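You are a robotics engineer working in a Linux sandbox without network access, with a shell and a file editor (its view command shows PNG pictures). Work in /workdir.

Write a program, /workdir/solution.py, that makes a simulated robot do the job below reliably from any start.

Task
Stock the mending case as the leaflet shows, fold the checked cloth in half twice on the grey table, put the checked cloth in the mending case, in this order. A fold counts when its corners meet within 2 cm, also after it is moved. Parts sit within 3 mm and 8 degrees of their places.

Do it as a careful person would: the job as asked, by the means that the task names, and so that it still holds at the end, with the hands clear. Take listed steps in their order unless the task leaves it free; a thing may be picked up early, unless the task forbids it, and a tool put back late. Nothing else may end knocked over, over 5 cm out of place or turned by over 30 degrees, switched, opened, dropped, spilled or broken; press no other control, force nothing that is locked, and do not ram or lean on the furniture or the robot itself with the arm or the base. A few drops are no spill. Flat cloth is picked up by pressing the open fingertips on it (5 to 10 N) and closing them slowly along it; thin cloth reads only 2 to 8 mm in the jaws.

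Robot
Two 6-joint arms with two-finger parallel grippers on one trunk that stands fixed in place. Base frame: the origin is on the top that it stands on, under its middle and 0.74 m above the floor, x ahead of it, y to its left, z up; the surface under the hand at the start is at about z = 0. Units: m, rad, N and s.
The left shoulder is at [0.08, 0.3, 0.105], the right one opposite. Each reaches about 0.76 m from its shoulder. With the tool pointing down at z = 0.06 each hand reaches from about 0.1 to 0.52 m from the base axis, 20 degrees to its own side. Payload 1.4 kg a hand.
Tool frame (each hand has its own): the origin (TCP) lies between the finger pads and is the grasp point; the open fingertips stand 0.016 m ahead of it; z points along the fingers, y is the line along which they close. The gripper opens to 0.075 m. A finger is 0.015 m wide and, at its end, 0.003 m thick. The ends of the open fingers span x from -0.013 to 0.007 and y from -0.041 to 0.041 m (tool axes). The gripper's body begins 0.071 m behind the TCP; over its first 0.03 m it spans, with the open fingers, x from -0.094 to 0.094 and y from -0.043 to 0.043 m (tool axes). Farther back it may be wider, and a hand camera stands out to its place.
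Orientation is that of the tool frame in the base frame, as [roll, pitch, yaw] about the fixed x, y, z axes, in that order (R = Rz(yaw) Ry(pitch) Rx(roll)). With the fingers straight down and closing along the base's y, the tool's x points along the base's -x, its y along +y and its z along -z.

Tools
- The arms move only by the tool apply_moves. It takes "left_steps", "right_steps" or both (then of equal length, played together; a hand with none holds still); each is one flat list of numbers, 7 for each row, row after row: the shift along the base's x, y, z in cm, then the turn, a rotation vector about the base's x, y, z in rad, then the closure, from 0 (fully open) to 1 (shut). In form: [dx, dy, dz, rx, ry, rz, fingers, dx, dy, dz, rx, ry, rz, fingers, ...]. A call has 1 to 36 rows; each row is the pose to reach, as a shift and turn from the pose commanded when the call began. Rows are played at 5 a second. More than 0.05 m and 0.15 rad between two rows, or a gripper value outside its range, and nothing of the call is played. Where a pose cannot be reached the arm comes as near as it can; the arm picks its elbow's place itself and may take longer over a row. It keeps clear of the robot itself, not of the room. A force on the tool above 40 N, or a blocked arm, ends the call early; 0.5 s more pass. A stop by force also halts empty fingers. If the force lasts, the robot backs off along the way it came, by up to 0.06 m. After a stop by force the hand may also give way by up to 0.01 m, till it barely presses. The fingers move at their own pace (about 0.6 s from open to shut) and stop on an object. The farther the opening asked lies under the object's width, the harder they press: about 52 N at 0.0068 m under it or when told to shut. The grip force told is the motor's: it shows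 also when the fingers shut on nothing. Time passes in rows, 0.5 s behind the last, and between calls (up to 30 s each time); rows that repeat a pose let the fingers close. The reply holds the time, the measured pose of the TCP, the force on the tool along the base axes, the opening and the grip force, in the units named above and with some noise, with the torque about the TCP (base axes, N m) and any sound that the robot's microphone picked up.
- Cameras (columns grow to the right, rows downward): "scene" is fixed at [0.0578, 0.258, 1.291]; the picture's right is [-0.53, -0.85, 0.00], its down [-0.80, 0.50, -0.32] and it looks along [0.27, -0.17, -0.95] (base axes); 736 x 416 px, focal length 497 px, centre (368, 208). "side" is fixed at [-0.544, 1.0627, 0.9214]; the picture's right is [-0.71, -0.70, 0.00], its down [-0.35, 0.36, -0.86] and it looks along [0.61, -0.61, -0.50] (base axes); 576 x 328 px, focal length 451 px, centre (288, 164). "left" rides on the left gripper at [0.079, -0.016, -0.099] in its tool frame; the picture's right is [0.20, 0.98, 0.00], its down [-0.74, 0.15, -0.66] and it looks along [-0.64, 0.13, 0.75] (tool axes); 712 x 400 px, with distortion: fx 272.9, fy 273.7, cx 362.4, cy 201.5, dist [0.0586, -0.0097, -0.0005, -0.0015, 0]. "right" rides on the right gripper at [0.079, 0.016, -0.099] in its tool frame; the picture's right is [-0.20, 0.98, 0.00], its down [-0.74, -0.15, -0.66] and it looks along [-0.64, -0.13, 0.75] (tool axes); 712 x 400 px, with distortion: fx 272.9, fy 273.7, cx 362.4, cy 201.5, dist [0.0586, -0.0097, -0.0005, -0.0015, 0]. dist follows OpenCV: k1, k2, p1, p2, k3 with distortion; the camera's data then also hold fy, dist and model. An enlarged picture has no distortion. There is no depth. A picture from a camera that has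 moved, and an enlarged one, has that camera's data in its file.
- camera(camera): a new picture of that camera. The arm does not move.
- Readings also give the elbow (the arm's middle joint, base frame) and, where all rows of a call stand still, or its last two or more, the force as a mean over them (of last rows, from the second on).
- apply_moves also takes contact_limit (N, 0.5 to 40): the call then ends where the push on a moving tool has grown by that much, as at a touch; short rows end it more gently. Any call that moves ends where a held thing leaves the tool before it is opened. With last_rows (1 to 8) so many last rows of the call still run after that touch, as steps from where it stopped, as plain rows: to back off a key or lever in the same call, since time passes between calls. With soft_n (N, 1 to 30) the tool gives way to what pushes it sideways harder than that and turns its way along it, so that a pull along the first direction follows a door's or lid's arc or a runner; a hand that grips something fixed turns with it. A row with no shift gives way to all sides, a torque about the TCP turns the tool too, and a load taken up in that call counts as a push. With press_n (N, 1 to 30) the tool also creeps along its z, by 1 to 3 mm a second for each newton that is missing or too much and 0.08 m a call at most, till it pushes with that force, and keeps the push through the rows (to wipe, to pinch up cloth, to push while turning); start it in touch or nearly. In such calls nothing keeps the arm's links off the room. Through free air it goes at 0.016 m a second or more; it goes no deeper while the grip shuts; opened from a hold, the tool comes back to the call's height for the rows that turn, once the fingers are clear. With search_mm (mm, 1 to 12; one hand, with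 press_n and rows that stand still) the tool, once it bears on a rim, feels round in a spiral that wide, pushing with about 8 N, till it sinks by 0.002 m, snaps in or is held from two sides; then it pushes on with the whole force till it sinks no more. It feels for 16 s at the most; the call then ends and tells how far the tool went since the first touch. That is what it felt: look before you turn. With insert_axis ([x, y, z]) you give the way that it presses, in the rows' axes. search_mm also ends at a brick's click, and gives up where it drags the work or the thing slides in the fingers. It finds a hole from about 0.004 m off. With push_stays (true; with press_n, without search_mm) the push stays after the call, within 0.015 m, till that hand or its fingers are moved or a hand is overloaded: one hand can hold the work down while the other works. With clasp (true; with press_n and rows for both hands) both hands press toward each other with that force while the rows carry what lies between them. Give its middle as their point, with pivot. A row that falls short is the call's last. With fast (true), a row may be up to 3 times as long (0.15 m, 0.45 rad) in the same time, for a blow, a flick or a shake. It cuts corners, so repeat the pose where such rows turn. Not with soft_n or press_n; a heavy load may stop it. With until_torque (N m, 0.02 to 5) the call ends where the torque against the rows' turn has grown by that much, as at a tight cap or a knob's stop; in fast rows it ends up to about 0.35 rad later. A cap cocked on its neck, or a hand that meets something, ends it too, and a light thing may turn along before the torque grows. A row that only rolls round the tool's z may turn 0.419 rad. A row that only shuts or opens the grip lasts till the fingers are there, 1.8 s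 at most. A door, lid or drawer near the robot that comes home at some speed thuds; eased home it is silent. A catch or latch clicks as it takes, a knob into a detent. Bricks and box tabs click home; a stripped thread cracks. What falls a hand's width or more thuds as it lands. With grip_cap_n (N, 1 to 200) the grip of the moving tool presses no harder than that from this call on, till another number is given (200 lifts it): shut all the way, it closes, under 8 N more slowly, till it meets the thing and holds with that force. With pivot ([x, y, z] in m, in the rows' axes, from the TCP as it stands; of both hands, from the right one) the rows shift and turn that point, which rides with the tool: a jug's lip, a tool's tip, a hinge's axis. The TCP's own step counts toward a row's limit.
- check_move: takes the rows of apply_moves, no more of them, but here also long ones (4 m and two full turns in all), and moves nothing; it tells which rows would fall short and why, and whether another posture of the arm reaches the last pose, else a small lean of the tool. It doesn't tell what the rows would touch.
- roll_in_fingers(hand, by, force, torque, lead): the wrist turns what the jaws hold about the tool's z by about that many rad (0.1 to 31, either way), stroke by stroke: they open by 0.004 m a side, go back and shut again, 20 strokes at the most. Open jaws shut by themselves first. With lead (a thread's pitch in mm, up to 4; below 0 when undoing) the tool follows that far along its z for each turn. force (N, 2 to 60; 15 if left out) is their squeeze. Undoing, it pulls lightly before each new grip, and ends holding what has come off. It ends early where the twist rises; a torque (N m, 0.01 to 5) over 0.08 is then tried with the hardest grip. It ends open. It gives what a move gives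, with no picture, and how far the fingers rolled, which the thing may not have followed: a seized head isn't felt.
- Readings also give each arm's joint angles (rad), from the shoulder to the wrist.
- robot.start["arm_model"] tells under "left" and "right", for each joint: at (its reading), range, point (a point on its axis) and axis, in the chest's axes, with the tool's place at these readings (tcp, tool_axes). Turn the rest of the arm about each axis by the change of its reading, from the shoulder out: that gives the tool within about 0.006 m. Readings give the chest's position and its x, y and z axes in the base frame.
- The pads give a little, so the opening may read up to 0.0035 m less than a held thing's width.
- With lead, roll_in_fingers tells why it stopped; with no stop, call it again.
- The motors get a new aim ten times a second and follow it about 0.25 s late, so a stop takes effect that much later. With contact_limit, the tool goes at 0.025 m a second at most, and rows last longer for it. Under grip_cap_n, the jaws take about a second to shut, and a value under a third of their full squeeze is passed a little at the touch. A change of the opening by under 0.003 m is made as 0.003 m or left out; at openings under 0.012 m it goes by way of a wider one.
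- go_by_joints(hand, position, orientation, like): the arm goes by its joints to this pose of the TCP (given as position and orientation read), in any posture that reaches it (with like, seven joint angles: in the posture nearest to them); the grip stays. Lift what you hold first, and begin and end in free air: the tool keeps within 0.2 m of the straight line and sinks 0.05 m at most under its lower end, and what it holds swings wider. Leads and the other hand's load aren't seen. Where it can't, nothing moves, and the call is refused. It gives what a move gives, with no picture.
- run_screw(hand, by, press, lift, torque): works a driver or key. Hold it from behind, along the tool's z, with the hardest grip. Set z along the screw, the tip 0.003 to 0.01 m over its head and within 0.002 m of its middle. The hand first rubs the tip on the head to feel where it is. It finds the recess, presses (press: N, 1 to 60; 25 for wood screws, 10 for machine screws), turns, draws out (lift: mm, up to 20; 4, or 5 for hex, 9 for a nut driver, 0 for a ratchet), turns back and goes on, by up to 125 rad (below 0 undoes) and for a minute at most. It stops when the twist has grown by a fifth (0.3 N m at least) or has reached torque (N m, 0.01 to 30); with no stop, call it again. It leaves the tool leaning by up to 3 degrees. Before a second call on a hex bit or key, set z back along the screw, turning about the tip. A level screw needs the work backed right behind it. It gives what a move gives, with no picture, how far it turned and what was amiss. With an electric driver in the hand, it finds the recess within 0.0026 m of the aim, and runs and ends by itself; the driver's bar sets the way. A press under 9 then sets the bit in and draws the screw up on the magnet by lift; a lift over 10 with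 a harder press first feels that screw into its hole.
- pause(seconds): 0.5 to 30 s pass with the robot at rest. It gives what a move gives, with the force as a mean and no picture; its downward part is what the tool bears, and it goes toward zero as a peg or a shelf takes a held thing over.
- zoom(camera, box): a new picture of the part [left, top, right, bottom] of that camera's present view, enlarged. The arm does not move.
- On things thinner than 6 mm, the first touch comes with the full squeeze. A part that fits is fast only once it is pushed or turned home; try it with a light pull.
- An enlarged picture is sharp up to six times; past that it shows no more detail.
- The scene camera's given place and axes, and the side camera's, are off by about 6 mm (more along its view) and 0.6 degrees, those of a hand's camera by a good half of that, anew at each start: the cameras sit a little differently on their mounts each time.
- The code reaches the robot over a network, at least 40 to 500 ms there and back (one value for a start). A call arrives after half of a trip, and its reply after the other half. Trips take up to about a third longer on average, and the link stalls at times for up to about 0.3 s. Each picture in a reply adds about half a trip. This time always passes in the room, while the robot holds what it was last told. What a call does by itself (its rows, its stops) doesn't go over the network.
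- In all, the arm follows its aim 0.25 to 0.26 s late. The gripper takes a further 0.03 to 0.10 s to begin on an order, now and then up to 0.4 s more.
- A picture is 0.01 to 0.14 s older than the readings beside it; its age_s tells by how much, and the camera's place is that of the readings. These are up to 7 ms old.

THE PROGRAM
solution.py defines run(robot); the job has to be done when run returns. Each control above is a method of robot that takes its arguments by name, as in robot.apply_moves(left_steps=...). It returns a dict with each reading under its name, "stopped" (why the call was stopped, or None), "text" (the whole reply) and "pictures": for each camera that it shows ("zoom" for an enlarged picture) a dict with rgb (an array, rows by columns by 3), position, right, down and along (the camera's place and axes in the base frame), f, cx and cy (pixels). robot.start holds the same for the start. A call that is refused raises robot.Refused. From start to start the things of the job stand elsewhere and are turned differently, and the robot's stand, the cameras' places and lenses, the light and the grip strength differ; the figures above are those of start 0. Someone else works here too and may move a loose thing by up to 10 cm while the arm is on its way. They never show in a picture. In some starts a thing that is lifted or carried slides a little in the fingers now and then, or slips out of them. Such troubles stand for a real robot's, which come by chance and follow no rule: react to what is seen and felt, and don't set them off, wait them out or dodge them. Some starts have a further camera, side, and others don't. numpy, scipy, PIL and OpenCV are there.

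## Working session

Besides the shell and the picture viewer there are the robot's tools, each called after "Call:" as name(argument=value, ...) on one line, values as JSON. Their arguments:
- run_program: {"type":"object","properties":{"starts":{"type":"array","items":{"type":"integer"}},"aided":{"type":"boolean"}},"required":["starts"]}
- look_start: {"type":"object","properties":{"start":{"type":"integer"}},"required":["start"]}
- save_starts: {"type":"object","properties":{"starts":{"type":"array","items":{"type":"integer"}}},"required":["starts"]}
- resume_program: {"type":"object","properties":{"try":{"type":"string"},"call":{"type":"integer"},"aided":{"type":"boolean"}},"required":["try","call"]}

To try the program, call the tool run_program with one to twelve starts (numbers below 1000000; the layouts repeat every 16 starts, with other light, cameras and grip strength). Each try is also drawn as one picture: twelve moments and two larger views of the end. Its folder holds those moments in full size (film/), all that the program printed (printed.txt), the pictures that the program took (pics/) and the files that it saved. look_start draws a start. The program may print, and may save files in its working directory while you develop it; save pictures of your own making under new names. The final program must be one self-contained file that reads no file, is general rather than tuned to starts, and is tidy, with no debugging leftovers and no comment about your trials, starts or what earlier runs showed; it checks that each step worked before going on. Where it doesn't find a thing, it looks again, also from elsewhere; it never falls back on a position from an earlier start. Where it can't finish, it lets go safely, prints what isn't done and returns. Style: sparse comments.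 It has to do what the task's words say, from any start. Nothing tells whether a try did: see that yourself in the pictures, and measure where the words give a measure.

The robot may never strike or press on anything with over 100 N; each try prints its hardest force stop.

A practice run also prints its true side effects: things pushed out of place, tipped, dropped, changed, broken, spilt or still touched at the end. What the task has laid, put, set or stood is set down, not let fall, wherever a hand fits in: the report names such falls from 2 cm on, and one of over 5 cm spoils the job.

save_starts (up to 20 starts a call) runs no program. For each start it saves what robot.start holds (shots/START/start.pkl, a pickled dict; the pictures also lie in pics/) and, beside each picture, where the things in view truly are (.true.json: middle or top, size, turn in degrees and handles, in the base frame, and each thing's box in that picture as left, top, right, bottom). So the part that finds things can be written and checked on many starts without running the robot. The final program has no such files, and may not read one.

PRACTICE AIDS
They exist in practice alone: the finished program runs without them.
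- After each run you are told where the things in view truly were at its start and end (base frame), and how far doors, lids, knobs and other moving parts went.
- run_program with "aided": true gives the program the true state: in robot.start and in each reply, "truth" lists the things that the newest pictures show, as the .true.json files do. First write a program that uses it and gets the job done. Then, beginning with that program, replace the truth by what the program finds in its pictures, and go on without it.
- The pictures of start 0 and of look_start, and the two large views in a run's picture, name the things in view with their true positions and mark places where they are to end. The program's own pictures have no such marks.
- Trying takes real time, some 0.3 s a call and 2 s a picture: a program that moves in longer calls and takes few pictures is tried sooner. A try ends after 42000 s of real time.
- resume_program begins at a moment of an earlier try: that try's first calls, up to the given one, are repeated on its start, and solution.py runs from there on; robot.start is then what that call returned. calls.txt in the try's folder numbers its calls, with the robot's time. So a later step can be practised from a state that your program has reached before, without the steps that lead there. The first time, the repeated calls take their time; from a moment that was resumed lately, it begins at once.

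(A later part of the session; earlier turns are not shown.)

```bash
cd /workdir; cat > e.py <<'E'
from ed import *
f='7_cloth.py'
sub(f,"""    PINCH_AT, INSETS, SPLAYS, FORCES = 0, (.028, .027), (.6, .55), (14, 18)
    DEPTHS, STEPS, LEAN, PUSHES = (.024, .026), (.0022, .0018), .088, (2, 3)
""","""    PINCH_AT, INSETS, SPLAYS, FORCE = 0, (.028, .025), (.6, .55), 14
    DEPTHS, PUSHES = (.024, .028), (2, 2.5)
""")
sub(f,"PINCH_AT, INSETS, SPLAYS, FORCES = .5, (.025, .025), (.15, .15), (9, 9)","PINCH_AT, INSETS, SPLAYS, FORCE = .5, (.025, .025), (.15, .15), 9")
sub(f,"""        self.insets, self.splays, self.forces = map(self.by_hand, (self.INSETS, self.SPLAYS, self.FORCES))
        self.lags, self.pinched_again = self.by_hand((0., 0.)), False
""","""        self.insets, self.splays, self.lags = map(self.by_hand, (self.INSETS, self.SPLAYS, (0., 0.)))
        self.pinched_again = False
""")
sub(f,"self.forces[arm]","self.FORCE",0)
sub(f,"""        depths, steps, pushes = map(self.by_hand, (np.add(self.DEPTHS, .002 * attempt), self.STEPS, self.PUSHES))
""","""        depths, pushes = self.by_hand(np.add(self.DEPTHS, .002 * attempt)), self.by_hand(self.PUSHES)
""")
sub(f,"-min(steps[arm] / gap, self.LEAN)","-.0022 / max(gap, .025)")
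sub(f,"""        self.go((onward + .022, .02, tilt, -.02), (onward + .035, .05, .2, -.02), step=.006)
        dev_now(self.rig, 'open')  #D

    def leave(self):
        self.rig.carry({arm: [shifted(arm.goal, .02 * Z), shifted(arm.goal, .05 * Z - .06 * self.inward(arm))]
                        for arm in self.arms})
""","""        stops = (onward + .022, .02, tilt, -.02), (onward + .035, .05, .2, -.02)
        self.draw_off({arm: [self.tool(arm, *stop) for stop in stops] for arm in self.arms}, .006)
        dev_now(self.rig, 'open')  #D

    def draw_off(self, ways, step=.012):
        """Empty hands that get too near the trunk rise straight up instead."""
        try:
            self.rig.carry(ways, step)
        except Stopped:
            self.rig.carry({arm: [shifted(arm.goal, (way[-1] - arm.goal)[2, 3] * Z)] for arm, way in ways.items()}, step)

    def leave(self):
        self.draw_off({arm: [shifted(arm.goal, .02 * Z), shifted(arm.goal, .05 * Z - .06 * self.inward(arm))]
                       for arm in self.arms})
""")
sub(f,"""            save_state(self, self.rig, f'fold{folds + 1}')  #D
            folds += 1
""","""            save_state(self, self.rig, f'fold{folds + 1}')  #D
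            folds += 1
        self.sheet = self.sheet.facing(X)
""")
E
python3 e.py; grep -n "halted\|def goal\|def retake_aim\|def aim_for\|def steps" -A1 src/5_robot.py | head -90; cat src/8_run.py
```

```text
71:        self.held, self.halted = None, False
72-        self.mirror = np.array([1, 1 if side == 'right' else -1, 1, 1])
--
96:    def goal(self):
97-        return forward(self.root, self.true_joints(self.aim))
--
113:    def aim_for(self, tools):
114-        joints = backward(self.root, np.array(tools))
--
202:                if self.halted:
203-                    self.retake_aim()
--
208:    def steps(self, aims, openings):
209-        turns = rotvec(aims @ inverse(self.aim))
--
257:    def retake_aim(self):
258-        """Command the present pose anew: pressing and stops leave the commanded one uncertain."""
--
263:            self.halted = False
264-
--
288:            if self.halted:
289-                if self.held:
--
396:                arm.aim, arm.opening, arm.halted = aims[some[-1]], openings[some[-1]], arm.halted or short
397-                if reply['stopped'] or short and norm(place(arm.aim) - place(arm.read_pose)) > .015:
398:                    arm.aim, arm.halted = arm.read_pose, True
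399-                    fault = reply['stopped'] or f'the {arm.side} arm fell short'


# ----------------------------------------------------------------- the job

def run(robot):
    rig = Rig(robot)
    ahead, faults = ['stock the case', 'fold the cloth twice', 'put the cloth in the case'], []
    try:
        learn_room(rig)
        faults += Stocker(rig).stock_all()
        ahead.pop(0)
        folder = Folder(rig)
        save_state(folder, rig, 'stocked')  #D
        for step in (folder.fold_twice, folder.stow):
            folder.persist(step)
            ahead.pop(0)
        if folder.sheet.folds() != 2:
            faults.append('the cloth has not stayed folded')
    except SETBACKS as trouble:
        faults.append(f'{", ".join(ahead)} ({trouble})')
    dev('END', faults)  #D
    print('Not done: ' + '; '.join(faults) if faults else 'Done.')  File "/workdir/e.py", line 25
    ""","""        stops = (onward + .022, .02, tilt, -.02), (onward + .035, .05, .2, -.02)
        ^^^^^^^^^^^^^^^^^^^^^^^^^^^^^^^^^^^^^^^^^^^^^^^^^^^^^^^^^^^^^^^^^^^^^^^^^^^^^^^^^^^
SyntaxError: invalid syntax. Perhaps you forgot a comma?
```

```bash
cd /workdir; python3 - <<'E'
t=open('e.py').read()
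t=t.replace('"""Empty hands that get too near the trunk rise straight up instead."""','\\"\\"\\"Empty hands that are stopped on these ways, as near the trunk, rise straight up instead.\\"\\"\\"')
open('e.py','w').write(t)
E
python3 e.py; cat > x/var.py <<'E'
VAR={n:dict(look=1,stow=1) for n in range(600)}
E
python3 bx.py x/var.py x/c20.py; timeout 500 python3 -u mock.py 400 | grep -v "TIGHT.*\(press\|pinch\|missed\)\|folded cloth is not" | cut -c1-200 | tail -20; python3 build.py final; python3 lint.py 126; wc solution.py; grep -n "dev\|#D\|T\.\(get\|update\)" solution.py | head; cp -r src old/src_v28; cp solution.py old/solution_215.py
```

```text
2837 lines
== 400
18 32s  slide [0.3    0.1657 0.    ] -0.2 left right [0.34 0.34 0.29 0.29] [0.34 0.1  0.25 0.05] expect sheet [307. 170.] 0.02 [340. 340.] 0.93
60 132s  slide [0.2404 0.135  0.    ] -1.3508 left right [0.36 0.3  0.41 0.19] [0.36 0.06 0.18 0.14] expect sheet [298. 166.] -1.29 [166. 333.] 1.00
75 163s  slide [0.2404 0.135  0.    ] -0.0643 left right [0.41 0.2  0.36 0.16] [0.18 0.13 0.12 0.11] expect sheet [249. 139.] -1.34 [166. 333.] 1.00
133 301s  slide [0.4257 0.1306 0.    ] -1.5678 left [0.3  0.19 0.48 0.19] expect sheet [429. 140.] -1.51 [166. 166.] 1.00
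2616 lines
unused local pinch gap 2150
long 2027 129 return rig.play({arm: ([posed(arm, max(each, .01)) for each 
long 2106 129 self.rig.play({arm: ([self.tool(arm, onward + gap / 2, heigh
dev? 2616 print('Not done: ' + '; '.join(faults) if faults else 'Done.')
  2616  14902 128308 solution.py
```

```bash
cd /workdir; cat > e.py <<'E'
from ed import *
f='7_cloth.py'
sub(f,"lambda arm, gap: arm.pressing(tools[arm]","lambda arm, _: arm.pressing(tools[arm]")
sub(f,"""        try:
            return rig.play({arm: ([posed(arm, max(each, .01)) for each in openings], openings) for arm in arms}, grip_cap_n=cap)
""","""        plans = {arm: ([posed(arm, max(each, .01)) for each in openings], openings) for arm in arms}
        try:
            return rig.play(plans, grip_cap_n=cap)
""")
sub(f,"""        self.rig.play({arm: ([self.tool(arm, onward + gap / 2, height, tilt, -gap) for gap in gaps], gaps) for arm in self.arms})
""","""        self.rig.play({arm: ([self.tool(arm, onward + gap / 2, height, tilt, -gap) for gap in gaps], gaps)
                       for arm in self.arms})
""")
E
python3 e.py; python3 build.py final; python3 lint.py 126; python3 -c "import solution"; cp solution.py old/solution_215.py; cat lint.py | head -40; cat score.py
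```

```text
2618 lines
dev? 2618 print('Not done: ' + '; '.join(faults) if faults else 'Done.')
import ast,re,sys,collections
src=open('solution.py').read(); tree=ast.parse(src)
loads=collections.Counter(); attrs=collections.Counter()
for n in ast.walk(tree):
    if isinstance(n,ast.Name) and isinstance(n.ctx,ast.Load): loads[n.id]+=1
    if isinstance(n,ast.Attribute) and isinstance(n.ctx,ast.Load): attrs[n.attr]+=1
defined=set()
for n in tree.body:
    names=[]
    if isinstance(n,(ast.Import,ast.ImportFrom)): names=[(a.asname or a.name) for a in n.names]
    elif isinstance(n,(ast.FunctionDef,ast.ClassDef)): names=[n.name]
    elif isinstance(n,ast.Assign): names=[m.id for t in n.targets for m in ast.walk(t) if isinstance(m,ast.Name)]
    defined|=set(names)
    for x in names:
        if not loads[x] and x!='run': print('unused global',x,n.lineno)
    if isinstance(n,ast.ClassDef):
        for m in n.body:
            ms=[m.name] if isinstance(m,ast.FunctionDef) else [k.id for t in getattr(m,'targets',[getattr(m,'target',None)]) if t for k in ast.walk(t) if isinstance(k,ast.Name)]
            for x in ms:
                if not attrs[x] and not x.startswith('__'): print('unused member',n.name,x,m.lineno)
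for n in ast.walk(tree):
    if isinstance(n,ast.Attribute) and isinstance(n.ctx,ast.Store) and not attrs[n.attr]: print('attr never read',n.attr,n.lineno)
import builtins
def funcs(b):
    for n in b:
        if isinstance(n,ast.FunctionDef): yield n
        elif isinstance(n,ast.ClassDef): yield from funcs(n.body)
for f in funcs(tree.body):
    st={m.id for m in ast.walk(f) if isinstance(m,ast.Name) and isinstance(m.ctx,ast.Store)}|{m.arg for m in ast.walk(f) if isinstance(m,ast.arg)}|{m.name for m in ast.walk(f) if isinstance(m,(ast.FunctionDef,ast.ExceptHandler)) and m is not f and m.name}
    ld={m.id for m in ast.walk(f) if isinstance(m,ast.Name) and isinstance(m.ctx,ast.Load)}
    for x in st-ld-{'_','self'}: print('unused local',f.name,x,f.lineno)
    for x in ld-st-defined-set(dir(builtins)): print('UNDEFINED',f.name,x,f.lineno)
for i,l in enumerate(src.split('\n'),1):
    if len(l)>int(sys.argv[1]): print('long',i,len(l),l.strip()[:60])
    if re.search(r'\bdev|\bT\.|\bD\[|save_state|truth|print\(',l): print('dev?',i,l.strip())
"""score.py : corner distances of the unaided tries, from finals.txt (start, then 12 numbers in mm)"""
import numpy as np,sys
for l in open('finals.txt'):
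    if not l.strip() or (sys.argv[1:] and not l.startswith(sys.argv[1])): continue
    k,*v=l.split(); C=np.array(v[:12],float).reshape(4,3); D=C[:,None]-C; d=np.linalg.norm(D,axis=-1); f=np.linalg.norm(D[...,:2],axis=-1)
    print(k,'3D %.1f'%d.max(),'flat %.1f'%f.max(),'| 01 %.0f 32 %.0f 03 %.0f 12 %.0f 02 %.0f 13 %.0f'%(d[0,1],d[3,2],d[0,3],d[1,2],d[0,2],d[1,3]),'| c0-c1',D[0,1],'c3-c2',D[3,2],'c2-c1',D[2,1],'OK' if d.max()<=20 else 'FAIL',*v[12:])
```

Call:
run_program(starts=[624,625,626,627,628,629,630,631,632,633,634,635])

```text
start 624: the program ran to its end; ended at 970 s after 693 calls; force stops 0; side effects: none; picture: runs/215_start624/film.png
truly, at the start (base frame, m): cotton spool middle [0.608, -0.289, 0.017], turned -85.0 degrees; cotton spool middle [0.57, -0.341, 0.017], turned -99.0 degrees; cotton spool middle [0.171, -0.197, 0.017], turned 55.0 degrees; cotton spool middle [0.337, -0.315, 0.017], turned 88.0 degrees; cotton spool middle [0.617, -0.213, 0.017], turned -111.0 degrees; pin pot middle [0.293, -0.381, 0.013], turned 149.0 degrees; thimble middle [0.333, -0.47, 0.011], turned -112.0 degrees; needle tube middle [0.398, -0.299, 0.031], turned 33.0 degrees; tape measure middle [0.475, -0.467, 0.008], turned -158.0 degrees; checked cloth middle [0.386, 0.232, 0.001], its own corners [[0.227, 0.417, 0.002], [0.205, 0.084, 0.001], [0.536, 0.055, 0.001], [0.559, 0.388, 0.001]], 100% lying open; grey table top [0.348, 0.08, 0.0], turned -90.0 degrees; mending case top [0.441, -0.142, 0.005], turned -90.0 degrees; mending case middle [0.398, -0.142, 0.017], turned -90.0 degrees; mending kit leaflet middle [0.647, 0.203, 0.143], turned -90.0 degrees
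truly, at the end (base frame, m): cotton spool middle [0.261, -0.051, 0.028], turned -14.0 degrees; cotton spool middle [0.261, -0.096, 0.028], turned -25.0 degrees; cotton spool middle [0.261, -0.141, 0.028], turned 35.0 degrees; cotton spool middle [0.261, -0.186, 0.028], turned 88.0 degrees; cotton spool middle [0.261, -0.232, 0.028], turned -132.0 degrees; pin pot middle [0.302, -0.158, 0.018], turned 178.0 degrees; thimble middle [0.303, -0.051, 0.022], turned -113.0 degrees; needle tube middle [0.303, -0.099, 0.036], turned 72.0 degrees; tape measure middle [0.302, -0.226, 0.013], turned -165.0 degrees; checked cloth middle [0.454, -0.138, 0.01], its own corners [[0.383, -0.047, 0.011], [0.381, -0.076, 0.006], [0.383, -0.064, 0.006], [0.379, -0.036, 0.007]], 29% lying open; grey table top [0.348, 0.08, 0.0], turned -90.0 degrees; mending case top [0.441, -0.142, 0.005], turned -90.0 degrees; mending case middle [0.398, -0.142, 0.017], turned -90.0 degrees
Done.

start 625: the program ran to its end; ended at 1082 s after 645 calls; force stops 0; side effects: none; picture: runs/215_start625/film.png
truly, at the start (base frame, m): cotton spool middle [0.13, -0.549, 0.017], turned 121.0 degrees; cotton spool middle [0.202, -0.575, 0.017], turned -163.0 degrees; cotton spool middle [0.37, -0.457, 0.017], turned -91.0 degrees; cotton spool middle [0.022, -0.419, 0.017], turned 75.0 degrees; cotton spool middle [0.473, -0.537, 0.017], turned 107.0 degrees; pin pot middle [0.28, -0.479, 0.013], turned 41.0 degrees; thimble middle [0.557, -0.437, 0.011], turned 62.0 degrees; needle tube middle [0.431, -0.588, 0.031], turned 64.0 degrees; tape measure middle [0.617, -0.387, 0.008], turned 70.0 degrees; checked cloth middle [0.334, 0.078, 0.001], its own corners [[0.124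, 0.201, 0.002], [0.21, -0.121, 0.001], [0.533, -0.041, 0.001], [0.446, 0.281, 0.001]], 100% lying open; grey table top [0.298, -0.07, 0.0], turned -90.0 degrees; mending case top [0.391, -0.292, 0.005], turned -90.0 degrees; mending case middle [0.348, -0.292, 0.017], turned -90.0 degrees; mending kit leaflet middle [0.614, 0.014, 0.143], turned -91.0 degrees
truly, at the end (base frame, m): cotton spool middle [0.211, -0.203, 0.028], turned -165.0 degrees; cotton spool middle [0.211, -0.248, 0.028], turned -32.0 degrees; cotton spool middle [0.212, -0.293, 0.028], turned -85.0 degrees; cotton spool middle [0.211, -0.338, 0.028], turned 169.0 degrees; cotton spool middle [0.211, -0.383, 0.028], turned 150.0 degrees; pin pot middle [0.252, -0.308, 0.018], turned 76.0 degrees; thimble middle [0.254, -0.202, 0.022], turned 86.0 degrees; needle tube middle [0.253, -0.251, 0.036], turned 101.0 degrees; tape measure middle [0.253, -0.376, 0.013], turned 105.0 degrees; checked cloth middle [0.41, -0.297, 0.009], its own corners [[0.336, -0.213, 0.013], [0.341, -0.211, 0.006], [0.342, -0.207, 0.008], [0.344, -0.208, 0.009]], 27% lying open; grey table top [0.298, -0.07, 0.0], turned -90.0 degrees; mending case top [0.391, -0.292, 0.005], turned -90.0 degrees; mending kit leaflet middle [0.614, 0.014, 0.143], turned -91.0 degrees
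Done.

start 626: the program ran to its end; ended at 1157 s after 643 calls; force stops 0; side effects: none; picture: runs/215_start626/film.png
truly, at the start (base frame, m): cotton spool middle [0.306, -0.59, 0.017], turned 42.0 degrees; cotton spool middle [0.118, -0.582, 0.017], turned -128.0 degrees; cotton spool middle [0.396, -0.587, 0.017], turned -150.0 degrees; cotton spool middle [-0.015, -0.398, 0.017], turned 23.0 degrees; cotton spool middle [0.114, -0.524, 0.017], turned 66.0 degrees; pin pot middle [0.403, -0.642, 0.013], turned 72.0 degrees; thimble middle [0.24, -0.616, 0.011], turned 137.0 degrees; needle tube middle [0.537, -0.478, 0.031], turned -17.0 degrees; tape measure middle [0.127, -0.659, 0.008], turned 171.0 degrees; checked cloth middle [0.277, -0.04, 0.001], its own corners [[0.059, 0.07, 0.002], [0.166, -0.246, 0.001], [0.483, -0.146, 0.001], [0.377, 0.17, 0.001]], 100% lying open; grey table top [0.298, -0.17, 0.0], turned -90.0 degrees; mending case top [0.391, -0.392, 0.005], turned -90.0 degrees; mending case middle [0.348, -0.392, 0.017], turned -90.0 degrees; mending kit leaflet middle [0.613, -0.023, 0.143], turned -88.0 degrees
truly, at the end (base frame, m): cotton spool middle [0.211, -0.302, 0.028], turned 169.0 degrees; cotton spool middle [0.211, -0.347, 0.028], turned 18.0 degrees; cotton spool middle [0.211, -0.392, 0.028], turned -150.0 degrees; cotton spool middle [0.211, -0.437, 0.028], turned -160.0 degrees; cotton spool middle [0.211, -0.482, 0.028], turned 119.0 degrees; pin pot middle [0.252, -0.408, 0.018], turned 105.0 degrees; thimble middle [0.253, -0.302, 0.022], turned -114.0 degrees; needle tube middle [0.253, -0.35, 0.036], turned -26.0 degrees; tape measure middle [0.252, -0.476, 0.013], turned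 65.0 degrees; checked cloth middle [0.414, -0.402, 0.01], its own corners [[0.332, -0.317, 0.016], [0.338, -0.327, 0.006], [0.338, -0.326, 0.008], [0.342, -0.311, 0.009]], 26% lying open; grey table top [0.298, -0.17, 0.0], turned -90.0 degrees; mending case top [0.391, -0.392, 0.005], turned -90.0 degrees; mending case middle [0.348, -0.392, 0.017], turned -90.0 degrees; mending kit leaflet middle [0.613, -0.023, 0.143], turned -88.0 degrees
Done.

start 627: the program ran to its end; ended at 945 s after 622 calls; force stops 0; side effects: none; picture: runs/215_start627/film.png
truly, at the start (base frame, m): cotton spool middle [0.429, -0.584, 0.017], turned 102.0 degrees; cotton spool middle [0.557, -0.492, 0.017], turned -61.0 degrees; cotton spool middle [0.473, -0.566, 0.017], turned -85.0 degrees; cotton spool middle [-0.007, -0.446, 0.017], turned 120.0 degrees; cotton spool middle [0.31, -0.71, 0.017], turned 102.0 degrees; pin pot middle [0.603, -0.441, 0.013], turned -161.0 degrees; thimble middle [0.214, -0.69, 0.011], turned 23.0 degrees; needle tube middle [0.584, -0.56, 0.031], turned -131.0 degrees; tape measure middle [0.243, -0.606, 0.008], turned 13.0 degrees; checked cloth middle [0.323, -0.017, 0.001], its own corners [[0.105, 0.092, 0.002], [0.213, -0.224, 0.001], [0.529, -0.122, 0.001], [0.421, 0.194, 0.001]], 100% lying open; grey table top [0.298, -0.17, 0.0], turned -90.0 degrees; mending case top [0.391, -0.392, 0.005], turned -90.0 degrees; mending kit leaflet middle [0.614, 0.011, 0.143], turned -91.0 degrees; mending case middle [0.348, -0.392, 0.017], turned -90.0 degrees
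truly, at the end (base frame, m): cotton spool middle [0.211, -0.302, 0.028], turned -143.0 degrees; cotton spool middle [0.211, -0.347, 0.028], turned -125.0 degrees; cotton spool middle [0.211, -0.392, 0.028], turned -130.0 degrees; cotton spool middle [0.211, -0.437, 0.028], turned 173.0 degrees; cotton spool middle [0.211, -0.482, 0.028], turned 42.0 degrees; pin pot middle [0.253, -0.408, 0.018], turned -132.0 degrees; thimble middle [0.253, -0.301, 0.022], turned 22.0 degrees; needle tube middle [0.253, -0.35, 0.036], turned -141.0 degrees; tape measure middle [0.252, -0.477, 0.013], turned -84.0 degrees; checked cloth middle [0.413, -0.399, 0.01], its own corners [[0.328, -0.33, 0.022], [0.34, -0.329, 0.006], [0.341, -0.325, 0.007], [0.344, -0.294, 0.011]], 28% lying open; grey table top [0.298, -0.17, 0.0], turned -90.0 degrees; mending case top [0.391, -0.392, 0.005], turned -90.0 degrees; mending case middle [0.348, -0.392, 0.017], turned -90.0 degrees; mending kit leaflet middle [0.614, 0.011, 0.143], turned -91.0 degrees
Done.

start 628: the program ran to its end; ended at 922 s after 634 calls; force stops 0; side effects: none; picture: runs/215_start628/film.png
truly, at the start (base frame, m): cotton spool middle [0.238, -0.55, 0.017], turned -22.0 degrees; cotton spool middle [0.297, -0.564, 0.017], turned -26.0 degrees; cotton spool middle [0.179, -0.671, 0.017], turned -90.0 degrees; cotton spool middle [0.074, -0.525, 0.017], turned -172.0 degrees; cotton spool middle [0.421, -0.557, 0.017], turned 168.0 degrees; pin pot middle [0.36, -0.617, 0.013], turned -133.0 degrees; thimble middle [0.366, -0.712, 0.011], turned -142.0 degrees; needle tube middle [0.007, -0.447, 0.031], turned -57.0 degrees; tape measure middle [0.113, -0.59, 0.008], turned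 7.0 degrees; checked cloth middle [0.284, -0.082, 0.001], its own corners [[0.092, 0.068, 0.002], [0.136, -0.263, 0.001], [0.466, -0.226, 0.001], [0.423, 0.105, 0.001]], 100% lying open; grey table top [0.298, -0.17, 0.0], turned -90.0 degrees; mending case top [0.391, -0.392, 0.005], turned -90.0 degrees; mending case middle [0.348, -0.392, 0.017], turned -90.0 degrees; mending kit leaflet middle [0.611, -0.083, 0.143], turned -89.0 degrees
truly, at the end (base frame, m): cotton spool middle [0.211, -0.302, 0.028], turned 106.0 degrees; cotton spool middle [0.211, -0.347, 0.028], turned 86.0 degrees; cotton spool middle [0.211, -0.393, 0.028], turned -65.0 degrees; cotton spool middle [0.211, -0.437, 0.028], turned -90.0 degrees; cotton spool middle [0.211, -0.483, 0.028], turned -176.0 degrees; pin pot middle [0.252, -0.408, 0.018], turned -89.0 degrees; thimble middle [0.254, -0.302, 0.022], turned -109.0 degrees; needle tube middle [0.253, -0.35, 0.036], turned 56.0 degrees; tape measure middle [0.253, -0.476, 0.013], turned -97.0 degrees; checked cloth middle [0.397, -0.387, 0.011], its own corners [[0.314, -0.309, 0.017], [0.32, -0.316, 0.006], [0.321, -0.313, 0.007], [0.324, -0.299, 0.01]], 26% lying open; grey table top [0.298, -0.17, 0.0], turned -90.0 degrees; mending case top [0.391, -0.392, 0.005], turned -90.0 degrees; mending kit leaflet middle [0.611, -0.083, 0.143], turned -89.0 degrees; mending case middle [0.348, -0.392, 0.017], turned -90.0 degrees
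Done.

start 629: the program ran to its end; ended at 1043 s after 699 calls; force stops 2, the hardest at 48 N; side effects: none; picture: runs/215_start629/film.png
truly, at the start (base frame, m): cotton spool middle [0.391, -0.34, 0.017], turned 119.0 degrees; cotton spool middle [0.42, -0.41, 0.017], turned 96.0 degrees; cotton spool middle [0.271, -0.38, 0.017], turned 52.0 degrees; cotton spool middle [0.318, -0.478, 0.017], turned -21.0 degrees; cotton spool middle [0.153, -0.262, 0.017], turned 86.0 degrees; pin pot middle [0.335, -0.321, 0.013], turned 126.0 degrees; thimble middle [0.583, -0.333, 0.011], turned 71.0 degrees; needle tube middle [0.445, -0.316, 0.031], turned 153.0 degrees; tape measure middle [0.223, -0.44, 0.008], turned 131.0 degrees; checked cloth middle [0.365, 0.21, 0.001], its own corners [[0.146, 0.317, 0.002], [0.257, 0.003, 0.001], [0.572, 0.107, 0.001], [0.461, 0.422, 0.001]], 100% lying open; grey table top [0.348, 0.08, 0.0], turned -90.0 degrees; mending case top [0.441, -0.142, 0.005], turned -90.0 degrees; mending case middle [0.398, -0.142, 0.017], turned -90.0 degrees; mending kit leaflet middle [0.662, 0.301, 0.143], turned -94.0 degrees
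truly, at the end (base frame, m): cotton spool middle [0.261, -0.051, 0.028], turned -154.0 degrees; cotton spool middle [0.261, -0.097, 0.028], turned -180.0 degrees; cotton spool middle [0.261, -0.142, 0.028], turned 62.0 degrees; cotton spool middle [0.261, -0.187, 0.028], turned -20.0 degrees; cotton spool middle [0.261, -0.232, 0.028], turned 118.0 degrees; pin pot middle [0.302, -0.157, 0.018], turned 45.0 degrees; thimble middle [0.303, -0.052, 0.022], turned 117.0 degrees; needle tube middle [0.303, -0.1, 0.036], turned -164.0 degrees; tape measure middle [0.302, -0.226, 0.013], turned -175.0 degrees; checked cloth middle [0.461, -0.145, 0.011], its own corners [[0.392, -0.057, 0.014], [0.392, -0.062, 0.007], [0.395, -0.058, 0.008], [0.402, -0.051, 0.011]], 26% lying open; grey table top [0.348, 0.08, 0.0], turned -90.0 degrees; mending case top [0.441, -0.142, 0.005], turned -90.0 degrees; mending case middle [0.398, -0.142, 0.017], turned -90.0 degrees
Done.

start 630: the program ran to its end; ended at 1277 s after 764 calls; force stops 0; side effects: none; picture: runs/215_start630/film.png
truly, at the start (base frame, m): cotton spool middle [0.381, -0.362, 0.017], turned -148.0 degrees; cotton spool middle [0.199, -0.219, 0.017], turned 176.0 degrees; cotton spool middle [0.358, -0.48, 0.017], turned -150.0 degrees; cotton spool middle [0.444, -0.449, 0.017], turned 179.0 degrees; pin pot middle [0.237, -0.303, 0.013], turned 19.0 degrees; thimble middle [0.129, -0.243, 0.011], turned -41.0 degrees; needle tube middle [0.496, -0.3, 0.031], turned -67.0 degrees; tape measure middle [0.555, -0.318, 0.008], turned -37.0 degrees; checked cloth middle [0.4, 0.235, 0.001], its own corners [[0.222, 0.401, 0.002], [0.237, 0.067, 0.001], [0.569, 0.076, 0.001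], [0.554, 0.409, 0.001]], 100% lying open; grey table top [0.348, 0.08, 0.0], turned -90.0 degrees; mending case top [0.441, -0.142, 0.005], turned -90.0 degrees; mending case middle [0.398, -0.142, 0.017], turned -90.0 degrees; mending kit leaflet middle [0.666, 0.253, 0.143], turned -89.0 degrees
truly, at the end (base frame, m): cotton spool middle [0.261, -0.051, 0.028], turned -59.0 degrees; cotton spool middle [0.261, -0.097, 0.028], turned -120.0 degrees; cotton spool middle [0.261, -0.142, 0.028], turned -169.0 degrees; cotton spool middle [0.261, -0.187, 0.028], turned 41.0 degrees; cotton spool middle [0.261, -0.232, 0.028], turned -140.0 degrees; pin pot middle [0.302, -0.158, 0.018], turned 48.0 degrees; thimble middle [0.303, -0.053, 0.022], turned -71.0 degrees; needle tube middle [0.303, -0.1, 0.036], turned -26.0 degrees; tape measure middle [0.302, -0.226, 0.013], turned -34.0 degrees; checked cloth middle [0.447, -0.158, 0.01], its own corners [[0.35, -0.095, 0.02], [0.362, -0.104, 0.006], [0.362, -0.093, 0.006], [0.36, -0.076, 0.007]], 27% lying open; grey table top [0.348, 0.08, 0.0], turned -90.0 degrees; mending case top [0.441, -0.142, 0.005], turned -90.0 degrees; mending case middle [0.398, -0.142, 0.017], turned -90.0 degrees
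Done.

start 631: the program ran to its end; ended at 933 s after 633 calls; force stops 0; side effects: none; picture: runs/215_start631/film.png
truly, at the start (base frame, m): cotton spool middle [0.441, -0.6, 0.017], turned -95.0 degrees; cotton spool middle [0.147, -0.521, 0.017], turned 120.0 degrees; cotton spool middle [0.236, -0.677, 0.017], turned 146.0 degrees; cotton spool middle [0.244, -0.601, 0.017], turned -98.0 degrees; cotton spool middle [0.414, -0.747, 0.017], turned 89.0 degrees; pin pot middle [0.501, -0.676, 0.013], turned -132.0 degrees; thimble middle [0.056, -0.623, 0.011], turned -115.0 degrees; needle tube middle [0.384, -0.668, 0.031], turned -120.0 degrees; tape measure middle [0.061, -0.472, 0.008], turned 27.0 degrees; checked cloth middle [0.305, -0.073, 0.001], its own corners [[0.126, 0.091, 0.002], [0.143, -0.242, 0.001], [0.476, -0.231, 0.001], [0.458, 0.102, 0.001]], 100% lying open; grey table top [0.298, -0.17, 0.0], turned -90.0 degrees; mending case top [0.391, -0.392, 0.005], turned -90.0 degrees; mending case middle [0.348, -0.392, 0.017], turned -90.0 degrees; mending kit leaflet middle [0.61, -0.077, 0.143], turned -88.0 degrees
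truly, at the end (base frame, m): cotton spool middle [0.212, -0.302, 0.028], turned -133.0 degrees; cotton spool middle [0.211, -0.347, 0.028], turned 105.0 degrees; cotton spool middle [0.211, -0.392, 0.028], turned 152.0 degrees; cotton spool middle [0.211, -0.436, 0.028], turned -126.0 degrees; cotton spool middle [0.211, -0.482, 0.028], turned 155.0 degrees; pin pot middle [0.253, -0.407, 0.018], turned -78.0 degrees; thimble middle [0.253, -0.301, 0.022], turned -70.0 degrees; needle tube middle [0.253, -0.35, 0.036], turned -101.0 degrees; tape measure middle [0.252, -0.475, 0.013], turned -29.0 degrees; checked cloth middle [0.412, -0.403, 0.01], its own corners [[0.332, -0.321, 0.012], [0.344, -0.314, 0.007], [0.348, -0.315, 0.008], [0.348, -0.313, 0.01]], 26% lying open; grey table top [0.298, -0.17, 0.0], turned -90.0 degrees; mending case top [0.391, -0.392, 0.005], turned -90.0 degrees; mending kit leaflet middle [0.61, -0.077, 0.143], turned -88.0 degrees; mending case middle [0.348, -0.392, 0.017], turned -90.0 degrees
Done.

start 632: the program ran to its end; ended at 1285 s after 665 calls; force stops 0; side effects: none; picture: runs/215_start632/film.png
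truly, at the start (base frame, m): cotton spool middle [0.224, -0.436, 0.017], turned 161.0 degrees; cotton spool middle [0.141, -0.548, 0.017], turned 29.0 degrees; cotton spool middle [0.245, -0.538, 0.017], turned 99.0 degrees; cotton spool middle [0.599, -0.375, 0.017], turned 159.0 degrees; cotton spool middle [0.349, -0.529, 0.017], turned -36.0 degrees; pin pot middle [0.399, -0.422, 0.013], turned 82.0 degrees; thimble middle [0.494, -0.403, 0.011], turned -43.0 degrees; needle tube middle [0.197, -0.478, 0.031], turned 24.0 degrees; tape measure middle [0.031, -0.447, 0.008], turned 172.0 degrees; checked cloth middle [0.335, 0.129, 0.001], its own corners [[0.145, 0.28, 0.002], [0.186, -0.051, 0.001], [0.516, -0.016, 0.001], [0.475, 0.315, 0.001]], 100% lying open; grey table top [0.298, -0.02, 0.0], turned -90.0 degrees; mending case top [0.391, -0.242, 0.005], turned -90.0 degrees; mending kit leaflet middle [0.611, 0.156, 0.143], turned -86.0 degrees; mending case middle [0.348, -0.242, 0.017], turned -90.0 degrees
truly, at the end (base frame, m): cotton spool middle [0.211, -0.152, 0.028], turned -85.0 degrees; cotton spool middle [0.211, -0.198, 0.028], turned 91.0 degrees; cotton spool middle [0.211, -0.241, 0.028], turned 131.0 degrees; cotton spool middle [0.211, -0.287, 0.028], turned -110.0 degrees; cotton spool middle [0.211, -0.332, 0.028], turned 34.0 degrees; pin pot middle [0.251, -0.258, 0.018], turned 103.0 degrees; thimble middle [0.253, -0.151, 0.022], turned -2.0 degrees; needle tube middle [0.253, -0.2, 0.036], turned 109.0 degrees; tape measure middle [0.252, -0.326, 0.013], turned -69.0 degrees; checked cloth middle [0.419, -0.259, 0.01], its own corners [[0.335, -0.179, 0.014], [0.342, -0.18, 0.006], [0.346, -0.18, 0.008], [0.343, -0.176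, 0.01]], 26% lying open; grey table top [0.298, -0.02, 0.0], turned -90.0 degrees; mending case top [0.391, -0.242, 0.005], turned -90.0 degrees; mending kit leaflet middle [0.611, 0.156, 0.143], turned -86.0 degrees
Done.

start 633: the program ran to its end; ended at 1067 s after 624 calls; force stops 0; side effects: none; picture: runs/215_start633/film.png
truly, at the start (base frame, m): cotton spool middle [0.367, -0.557, 0.017], turned -92.0 degrees; cotton spool middle [0.422, -0.606, 0.017], turned 103.0 degrees; cotton spool middle [0.454, -0.67, 0.017], turned 170.0 degrees; cotton spool middle [0.14, -0.508, 0.017], turned 2.0 degrees; cotton spool middle [0.188, -0.489, 0.017], turned 12.0 degrees; pin pot middle [0.661, -0.443, 0.013], turned 84.0 degrees; thimble middle [0.395, -0.515, 0.011], turned 91.0 degrees; needle tube middle [0.45, -0.559, 0.031], turned -173.0 degrees; tape measure middle [0.298, -0.525, 0.008], turned -175.0 degrees; checked cloth middle [0.336, 0.042, 0.001], its own corners [[0.105, 0.118, 0.002], [0.256, -0.179, 0.001], [0.555, -0.034, 0.001], [0.404, 0.264, 0.001]], 100% lying open; grey table top [0.348, -0.12, 0.0], turned -90.0 degrees; mending case top [0.441, -0.342, 0.005], turned -90.0 degrees; mending kit leaflet middle [0.66, 0.069, 0.143], turned -92.0 degrees; mending case middle [0.398, -0.342, 0.017], turned -90.0 degrees
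truly, at the end (base frame, m): cotton spool middle [0.261, -0.252, 0.028], turned -51.0 degrees; cotton spool middle [0.261, -0.297, 0.028], turned 137.0 degrees; cotton spool middle [0.261, -0.342, 0.028], turned 165.0 degrees; cotton spool middle [0.261, -0.387, 0.028], turned 72.0 degrees; cotton spool middle [0.261, -0.432, 0.028], turned 16.0 degrees; pin pot middle [0.301, -0.358, 0.018], turned 71.0 degrees; thimble middle [0.304, -0.252, 0.022], turned 146.0 degrees; needle tube middle [0.303, -0.3, 0.036], turned -140.0 degrees; tape measure middle [0.303, -0.426, 0.013], turned -145.0 degrees; checked cloth middle [0.458, -0.348, 0.01], its own corners [[0.383, -0.265, 0.015], [0.383, -0.281, 0.006], [0.386, -0.266, 0.006], [0.388, -0.25, 0.011]], 28% lying open; grey table top [0.348, -0.12, 0.0], turned -90.0 degrees; mending case top [0.441, -0.342, 0.005], turned -90.0 degrees; mending case middle [0.398, -0.342, 0.017], turned -90.0 degrees
Done.

start 634: the program ran to its end; ended at 1000 s after 625 calls; force stops 0; side effects: none; picture: runs/215_start634/film.png
truly, at the start (base frame, m): cotton spool middle [0.123, -0.439, 0.017], turned -124.0 degrees; cotton spool middle [0.41, -0.429, 0.017], turned -116.0 degrees; cotton spool middle [0.235, -0.405, 0.017], turned 1.0 degrees; cotton spool middle [0.623, -0.323, 0.017], turned -165.0 degrees; cotton spool middle [0.309, -0.442, 0.017], turned -82.0 degrees; pin pot middle [0.337, -0.519, 0.013], turned -90.0 degrees; thimble middle [0.503, -0.441, 0.011], turned 87.0 degrees; needle tube middle [0.338, -0.589, 0.031], turned 54.0 degrees; tape measure middle [0.554, -0.508, 0.008], turned -115.0 degrees; checked cloth middle [0.332, 0.099, 0.001], its own corners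 [[0.164, 0.275, 0.002], [0.159, -0.059, 0.001], [0.492, -0.07, 0.001], [0.496, 0.264, 0.001]], 100% lying open; grey table top [0.348, -0.02, 0.0], turned -90.0 degrees; mending case top [0.441, -0.242, 0.005], turned -90.0 degrees; mending kit leaflet middle [0.666, 0.09, 0.143], turned -88.0 degrees; mending case middle [0.398, -0.242, 0.017], turned -90.0 degrees
truly, at the end (base frame, m): cotton spool middle [0.261, -0.152, 0.028], turned -23.0 degrees; cotton spool middle [0.261, -0.196, 0.028], turned -14.0 degrees; cotton spool middle [0.261, -0.242, 0.028], turned 26.0 degrees; cotton spool middle [0.262, -0.287, 0.028], turned -96.0 degrees; cotton spool middle [0.261, -0.332, 0.028], turned -60.0 degrees; pin pot middle [0.302, -0.258, 0.018], turned -52.0 degrees; thimble middle [0.304, -0.152, 0.022], turned -165.0 degrees; needle tube middle [0.303, -0.2, 0.036], turned 45.0 degrees; tape measure middle [0.303, -0.326, 0.013], turned -98.0 degrees; checked cloth middle [0.465, -0.24, 0.01], its own corners [[0.39, -0.159, 0.014], [0.391, -0.165, 0.006], [0.392, -0.158, 0.007], [0.402, -0.138, 0.011]], 28% lying open; grey table top [0.348, -0.02, 0.0], turned -90.0 degrees; mending case top [0.441, -0.242, 0.005], turned -90.0 degrees; mending kit leaflet middle [0.666, 0.09, 0.143], turned -88.0 degrees
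Done.

start 635: the program ran to its end; ended at 1025 s after 669 calls; force stops 0; side effects: none; picture: runs/215_start635/film.png
truly, at the start (base frame, m): cotton spool middle [0.531, -0.618, 0.017], turned 7.0 degrees; cotton spool middle [0.054, -0.442, 0.017], turned -139.0 degrees; cotton spool middle [0.25, -0.578, 0.017], turned -179.0 degrees; cotton spool middle [0.106, -0.578, 0.017], turned 72.0 degrees; cotton spool middle [0.043, -0.569, 0.017], turned -162.0 degrees; pin pot middle [0.345, -0.66, 0.013], turned -10.0 degrees; thimble middle [0.105, -0.484, 0.011], turned 62.0 degrees; needle tube middle [0.322, -0.599, 0.031], turned 141.0 degrees; tape measure middle [0.41, -0.603, 0.008], turned 149.0 degrees; checked cloth middle [0.322, -0.073, 0.001], its own corners [[0.147, 0.096, 0.002], [0.156, -0.238, 0.001], [0.489, -0.235, 0.001], [0.479, 0.099, 0.001]], 100% lying open; grey table top [0.298, -0.17, 0.0], turned -90.0 degrees; mending case top [0.391, -0.392, 0.005], turned -90.0 degrees; mending case middle [0.348, -0.392, 0.017], turned -90.0 degrees; mending kit leaflet middle [0.611, -0.036, 0.143], turned -88.0 degrees
truly, at the end (base frame, m): cotton spool middle [0.211, -0.302, 0.028], turned -33.0 degrees; cotton spool middle [0.211, -0.347, 0.028], turned 53.0 degrees; cotton spool middle [0.211, -0.393, 0.028], turned -178.0 degrees; cotton spool middle [0.211, -0.437, 0.028], turned 65.0 degrees; cotton spool middle [0.211, -0.482, 0.028], turned -86.0 degrees; pin pot middle [0.252, -0.408, 0.018], turned 41.0 degrees; thimble middle [0.253, -0.302, 0.022], turned 141.0 degrees; needle tube middle [0.253, -0.35, 0.036], turned 176.0 degrees; tape measure middle [0.252, -0.477, 0.013], turned -27.0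 degrees; checked cloth middle [0.411, -0.404, 0.01], its own corners [[0.34, -0.317, 0.017], [0.34, -0.319, 0.007], [0.343, -0.317, 0.008], [0.349, -0.318, 0.013]], 25% lying open; grey table top [0.298, -0.17, 0.0], turned -90.0 degrees; mending case top [0.391, -0.392, 0.005], turned -90.0 degrees; mending case middle [0.348, -0.392, 0.017], turned -90.0 degrees; mending kit leaflet middle [0.611, -0.036, 0.143], turned -88.0 degrees
Done.
```

```bash
cd /workdir; grep -c "^215/" finals.txt; grep -q "^215/" finals.txt || cat >> finals.txt <<'E'
215/624 383 -47 11 381 -76 6 383 -64 6 379 -36 7
215/625 336 -213 13 341 -211 6 342 -207 8 344 -208 9
215/626 332 -317 16 338 -327 6 338 -326 8 342 -311 9
215/627 328 -330 22 340 -329 6 341 -325 7 344 -294 11
215/628 314 -309 17 320 -316 6 321 -313 7 324 -299 10
215/629 392 -57 14 392 -62 7 395 -58 8 402 -51 11
215/630 350 -95 20 362 -104 6 362 -93 6 360 -76 7
215/631 332 -321 12 344 -314 7 348 -315 8 348 -313 10
215/632 335 -179 14 342 -180 6 346 -180 8 343 -176 10
215/633 383 -265 15 383 -281 6 386 -266 6 388 -250 11
215/634 390 -159 14 391 -165 6 392 -158 7 402 -138 11
215/635 340 -317 17 340 -319 7 343 -317 8 349 -318 13
E
python3 score.py 215; cat t175.py; ls runs/215_start624/pics | tail -60 | tr '\n' ' '
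```

```text
0
215/624 3D 40.1 flat 40.0 | 01 29 32 28 03 12 12 12 02 18 13 40 | c0-c1 [ 2. 29.  5.] c3-c2 [-4. 28.  1.] c2-c1 [ 2. 12.  0.] FAIL
215/625 3D 10.2 flat 9.4 | 01 9 32 2 03 10 12 5 02 10 13 5 | c0-c1 [-5. -2.  7.] c3-c2 [ 2. -1.  1.] c2-c1 [1. 4. 2.] OK
215/626 3D 16.8 flat 16.5 | 01 15 32 16 03 14 12 2 02 13 13 17 | c0-c1 [-6. 10. 10.] c3-c2 [ 4. 15.  1.] c2-c1 [0. 1. 2.] OK
215/627 3D 40.9 flat 39.4 | 01 20 32 31 03 41 12 4 02 20 13 36 | c0-c1 [-12.  -1.  16.] c3-c2 [ 3. 31.  4.] c2-c1 [1. 4. 1.] FAIL
215/628 3D 17.9 flat 17.5 | 01 14 32 15 03 16 12 3 02 13 13 18 | c0-c1 [-6.  7. 11.] c3-c2 [ 3. 14.  3.] c2-c1 [1. 3. 1.] OK
215/629 3D 15.4 flat 14.9 | 01 9 32 10 03 12 12 5 02 7 13 15 | c0-c1 [0. 5. 7.] c3-c2 [7. 7. 3.] c2-c1 [3. 4. 1.] OK
215/630 3D 28.1 flat 28.1 | 01 21 32 17 03 25 12 11 02 19 13 28 | c0-c1 [-12.   9.  14.] c3-c2 [-2. 17.  1.] c2-c1 [ 0. 11.  0.] FAIL
215/631 3D 18.0 flat 17.9 | 01 15 32 3 03 18 12 4 02 18 13 5 | c0-c1 [-12.  -7.   5.] c3-c2 [0. 2. 2.] c2-c1 [ 4. -1.  1.] OK
215/632 3D 12.6 flat 11.0 | 01 11 32 5 03 9 12 4 02 13 13 6 | c0-c1 [-7.  1.  8.] c3-c2 [-3.  4.  2.] c2-c1 [4. 0. 2.] OK
215/633 3D 31.8 flat 31.4 | 01 18 32 17 03 16 12 15 02 10 13 32 | c0-c1 [ 0. 16.  9.] c3-c2 [ 2. 16.  5.] c2-c1 [ 3. 15.  0.] FAIL
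215/634 3D 29.6 flat 29.2 | 01 10 32 23 03 24 12 7 02 7 13 30 | c0-c1 [-1.  6.  8.] c3-c2 [10. 20.  4.] c2-c1 [1. 7. 1.] FAIL
215/635 3D 10.9 flat 9.1 | 01 10 32 8 03 10 12 4 02 9 13 11 | c0-c1 [ 0.  2. 10.] c3-c2 [ 6. -1.  5.] c2-c1 [3. 2. 1.] OK
"""final-build runs: right camera during fold 2 (before pinch, peek, first look, last pull, after stroke)"""
import sys,glob,cv2,json,numpy as np
rows=[]
def pics(run):
    fs=sorted(glob.glob(f'runs/{run.replace("/","_start")}/pics/*_zoom.png'),key=lambda f:int(f.split('/')[-1].split('_')[0]))
    J=[json.load(open(f[:-4]+'.json')) for f in fs]
    R=[(f,j) for f,j in zip(fs,J) if j['f']<330 and j['position'][2]<.33 and j['along'][1]>.75][-12:]
    k=max(i for i,(f,j) in enumerate(R) if j['position'][0]>.36 and i<len(R)-3)
    return [r[0] for r in R[k-1:]]
if __name__=='__main__':
  for run in sys.argv[1:]:
    P=pics(run); ims=[]
    for f in (P[0],P[1],P[2],P[-2],P[-1]):
        im=cv2.imread(f)[40:250,110:480]; im=cv2.resize(np.clip(im*(200/np.percentile(im,98)),0,255).astype(np.uint8),(360,204)); cv2.putText(im,run+' '+f.split('/')[-1][:3],(5,14),0,.45,(0,255,255),1); ims.append(im)
    rows.append(np.hstack(ims))
  cv2.imwrite('v/a.png',np.vstack(rows))
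648_zoom.json 648_zoom.png 649_zoom.json 649_zoom.png 650_zoom.json 650_zoom.png 653_zoom.json 653_zoom.png 654_zoom.json 654_zoom.png 655_zoom.json 655_zoom.png 658_zoom.json 658_zoom.png 659_zoom.json 659_zoom.png 660_zoom.json 660_zoom.png 663_zoom.json 663_zoom.png 664_zoom.json 664_zoom.png 665_zoom.json 665_zoom.png 676_zoom.json 676_zoom.png 677_zoom.json 677_zoom.png 693_zoom.json 693_zoom.png 696_zoom.json 696_zoom.png 710_zoom.json 710_zoom.png 711_zoom.json 711_zoom.png 718_zoom.json 718_zoom.png 723_zoom.json 723_zoom.png 725_zoom.json 725_zoom.png 727_zoom.json 727_zoom.png 730_zoom.json 730_zoom.png 732_zoom.json 732_zoom.png 734_zoom.json 734_zoom.png 736_zoom.json 736_zoom.png 738_zoom.json 738_zoom.png 740_zoom.json 740_zoom.png 746_zoom.json 746_zoom.png 747_zoom.json 747_zoom.png 
```

```bash
cd /workdir; python3 t175.py 215/624 215/627 215/630 215/633 215/634 215/625
```

```text
Traceback (most recent call last):
  File "/workdir/t175.py", line 13, in <module>
    for f in (P[0],P[1],P[2],P[-2],P[-1]):
                   ~^^^
IndexError: list index out of range
```

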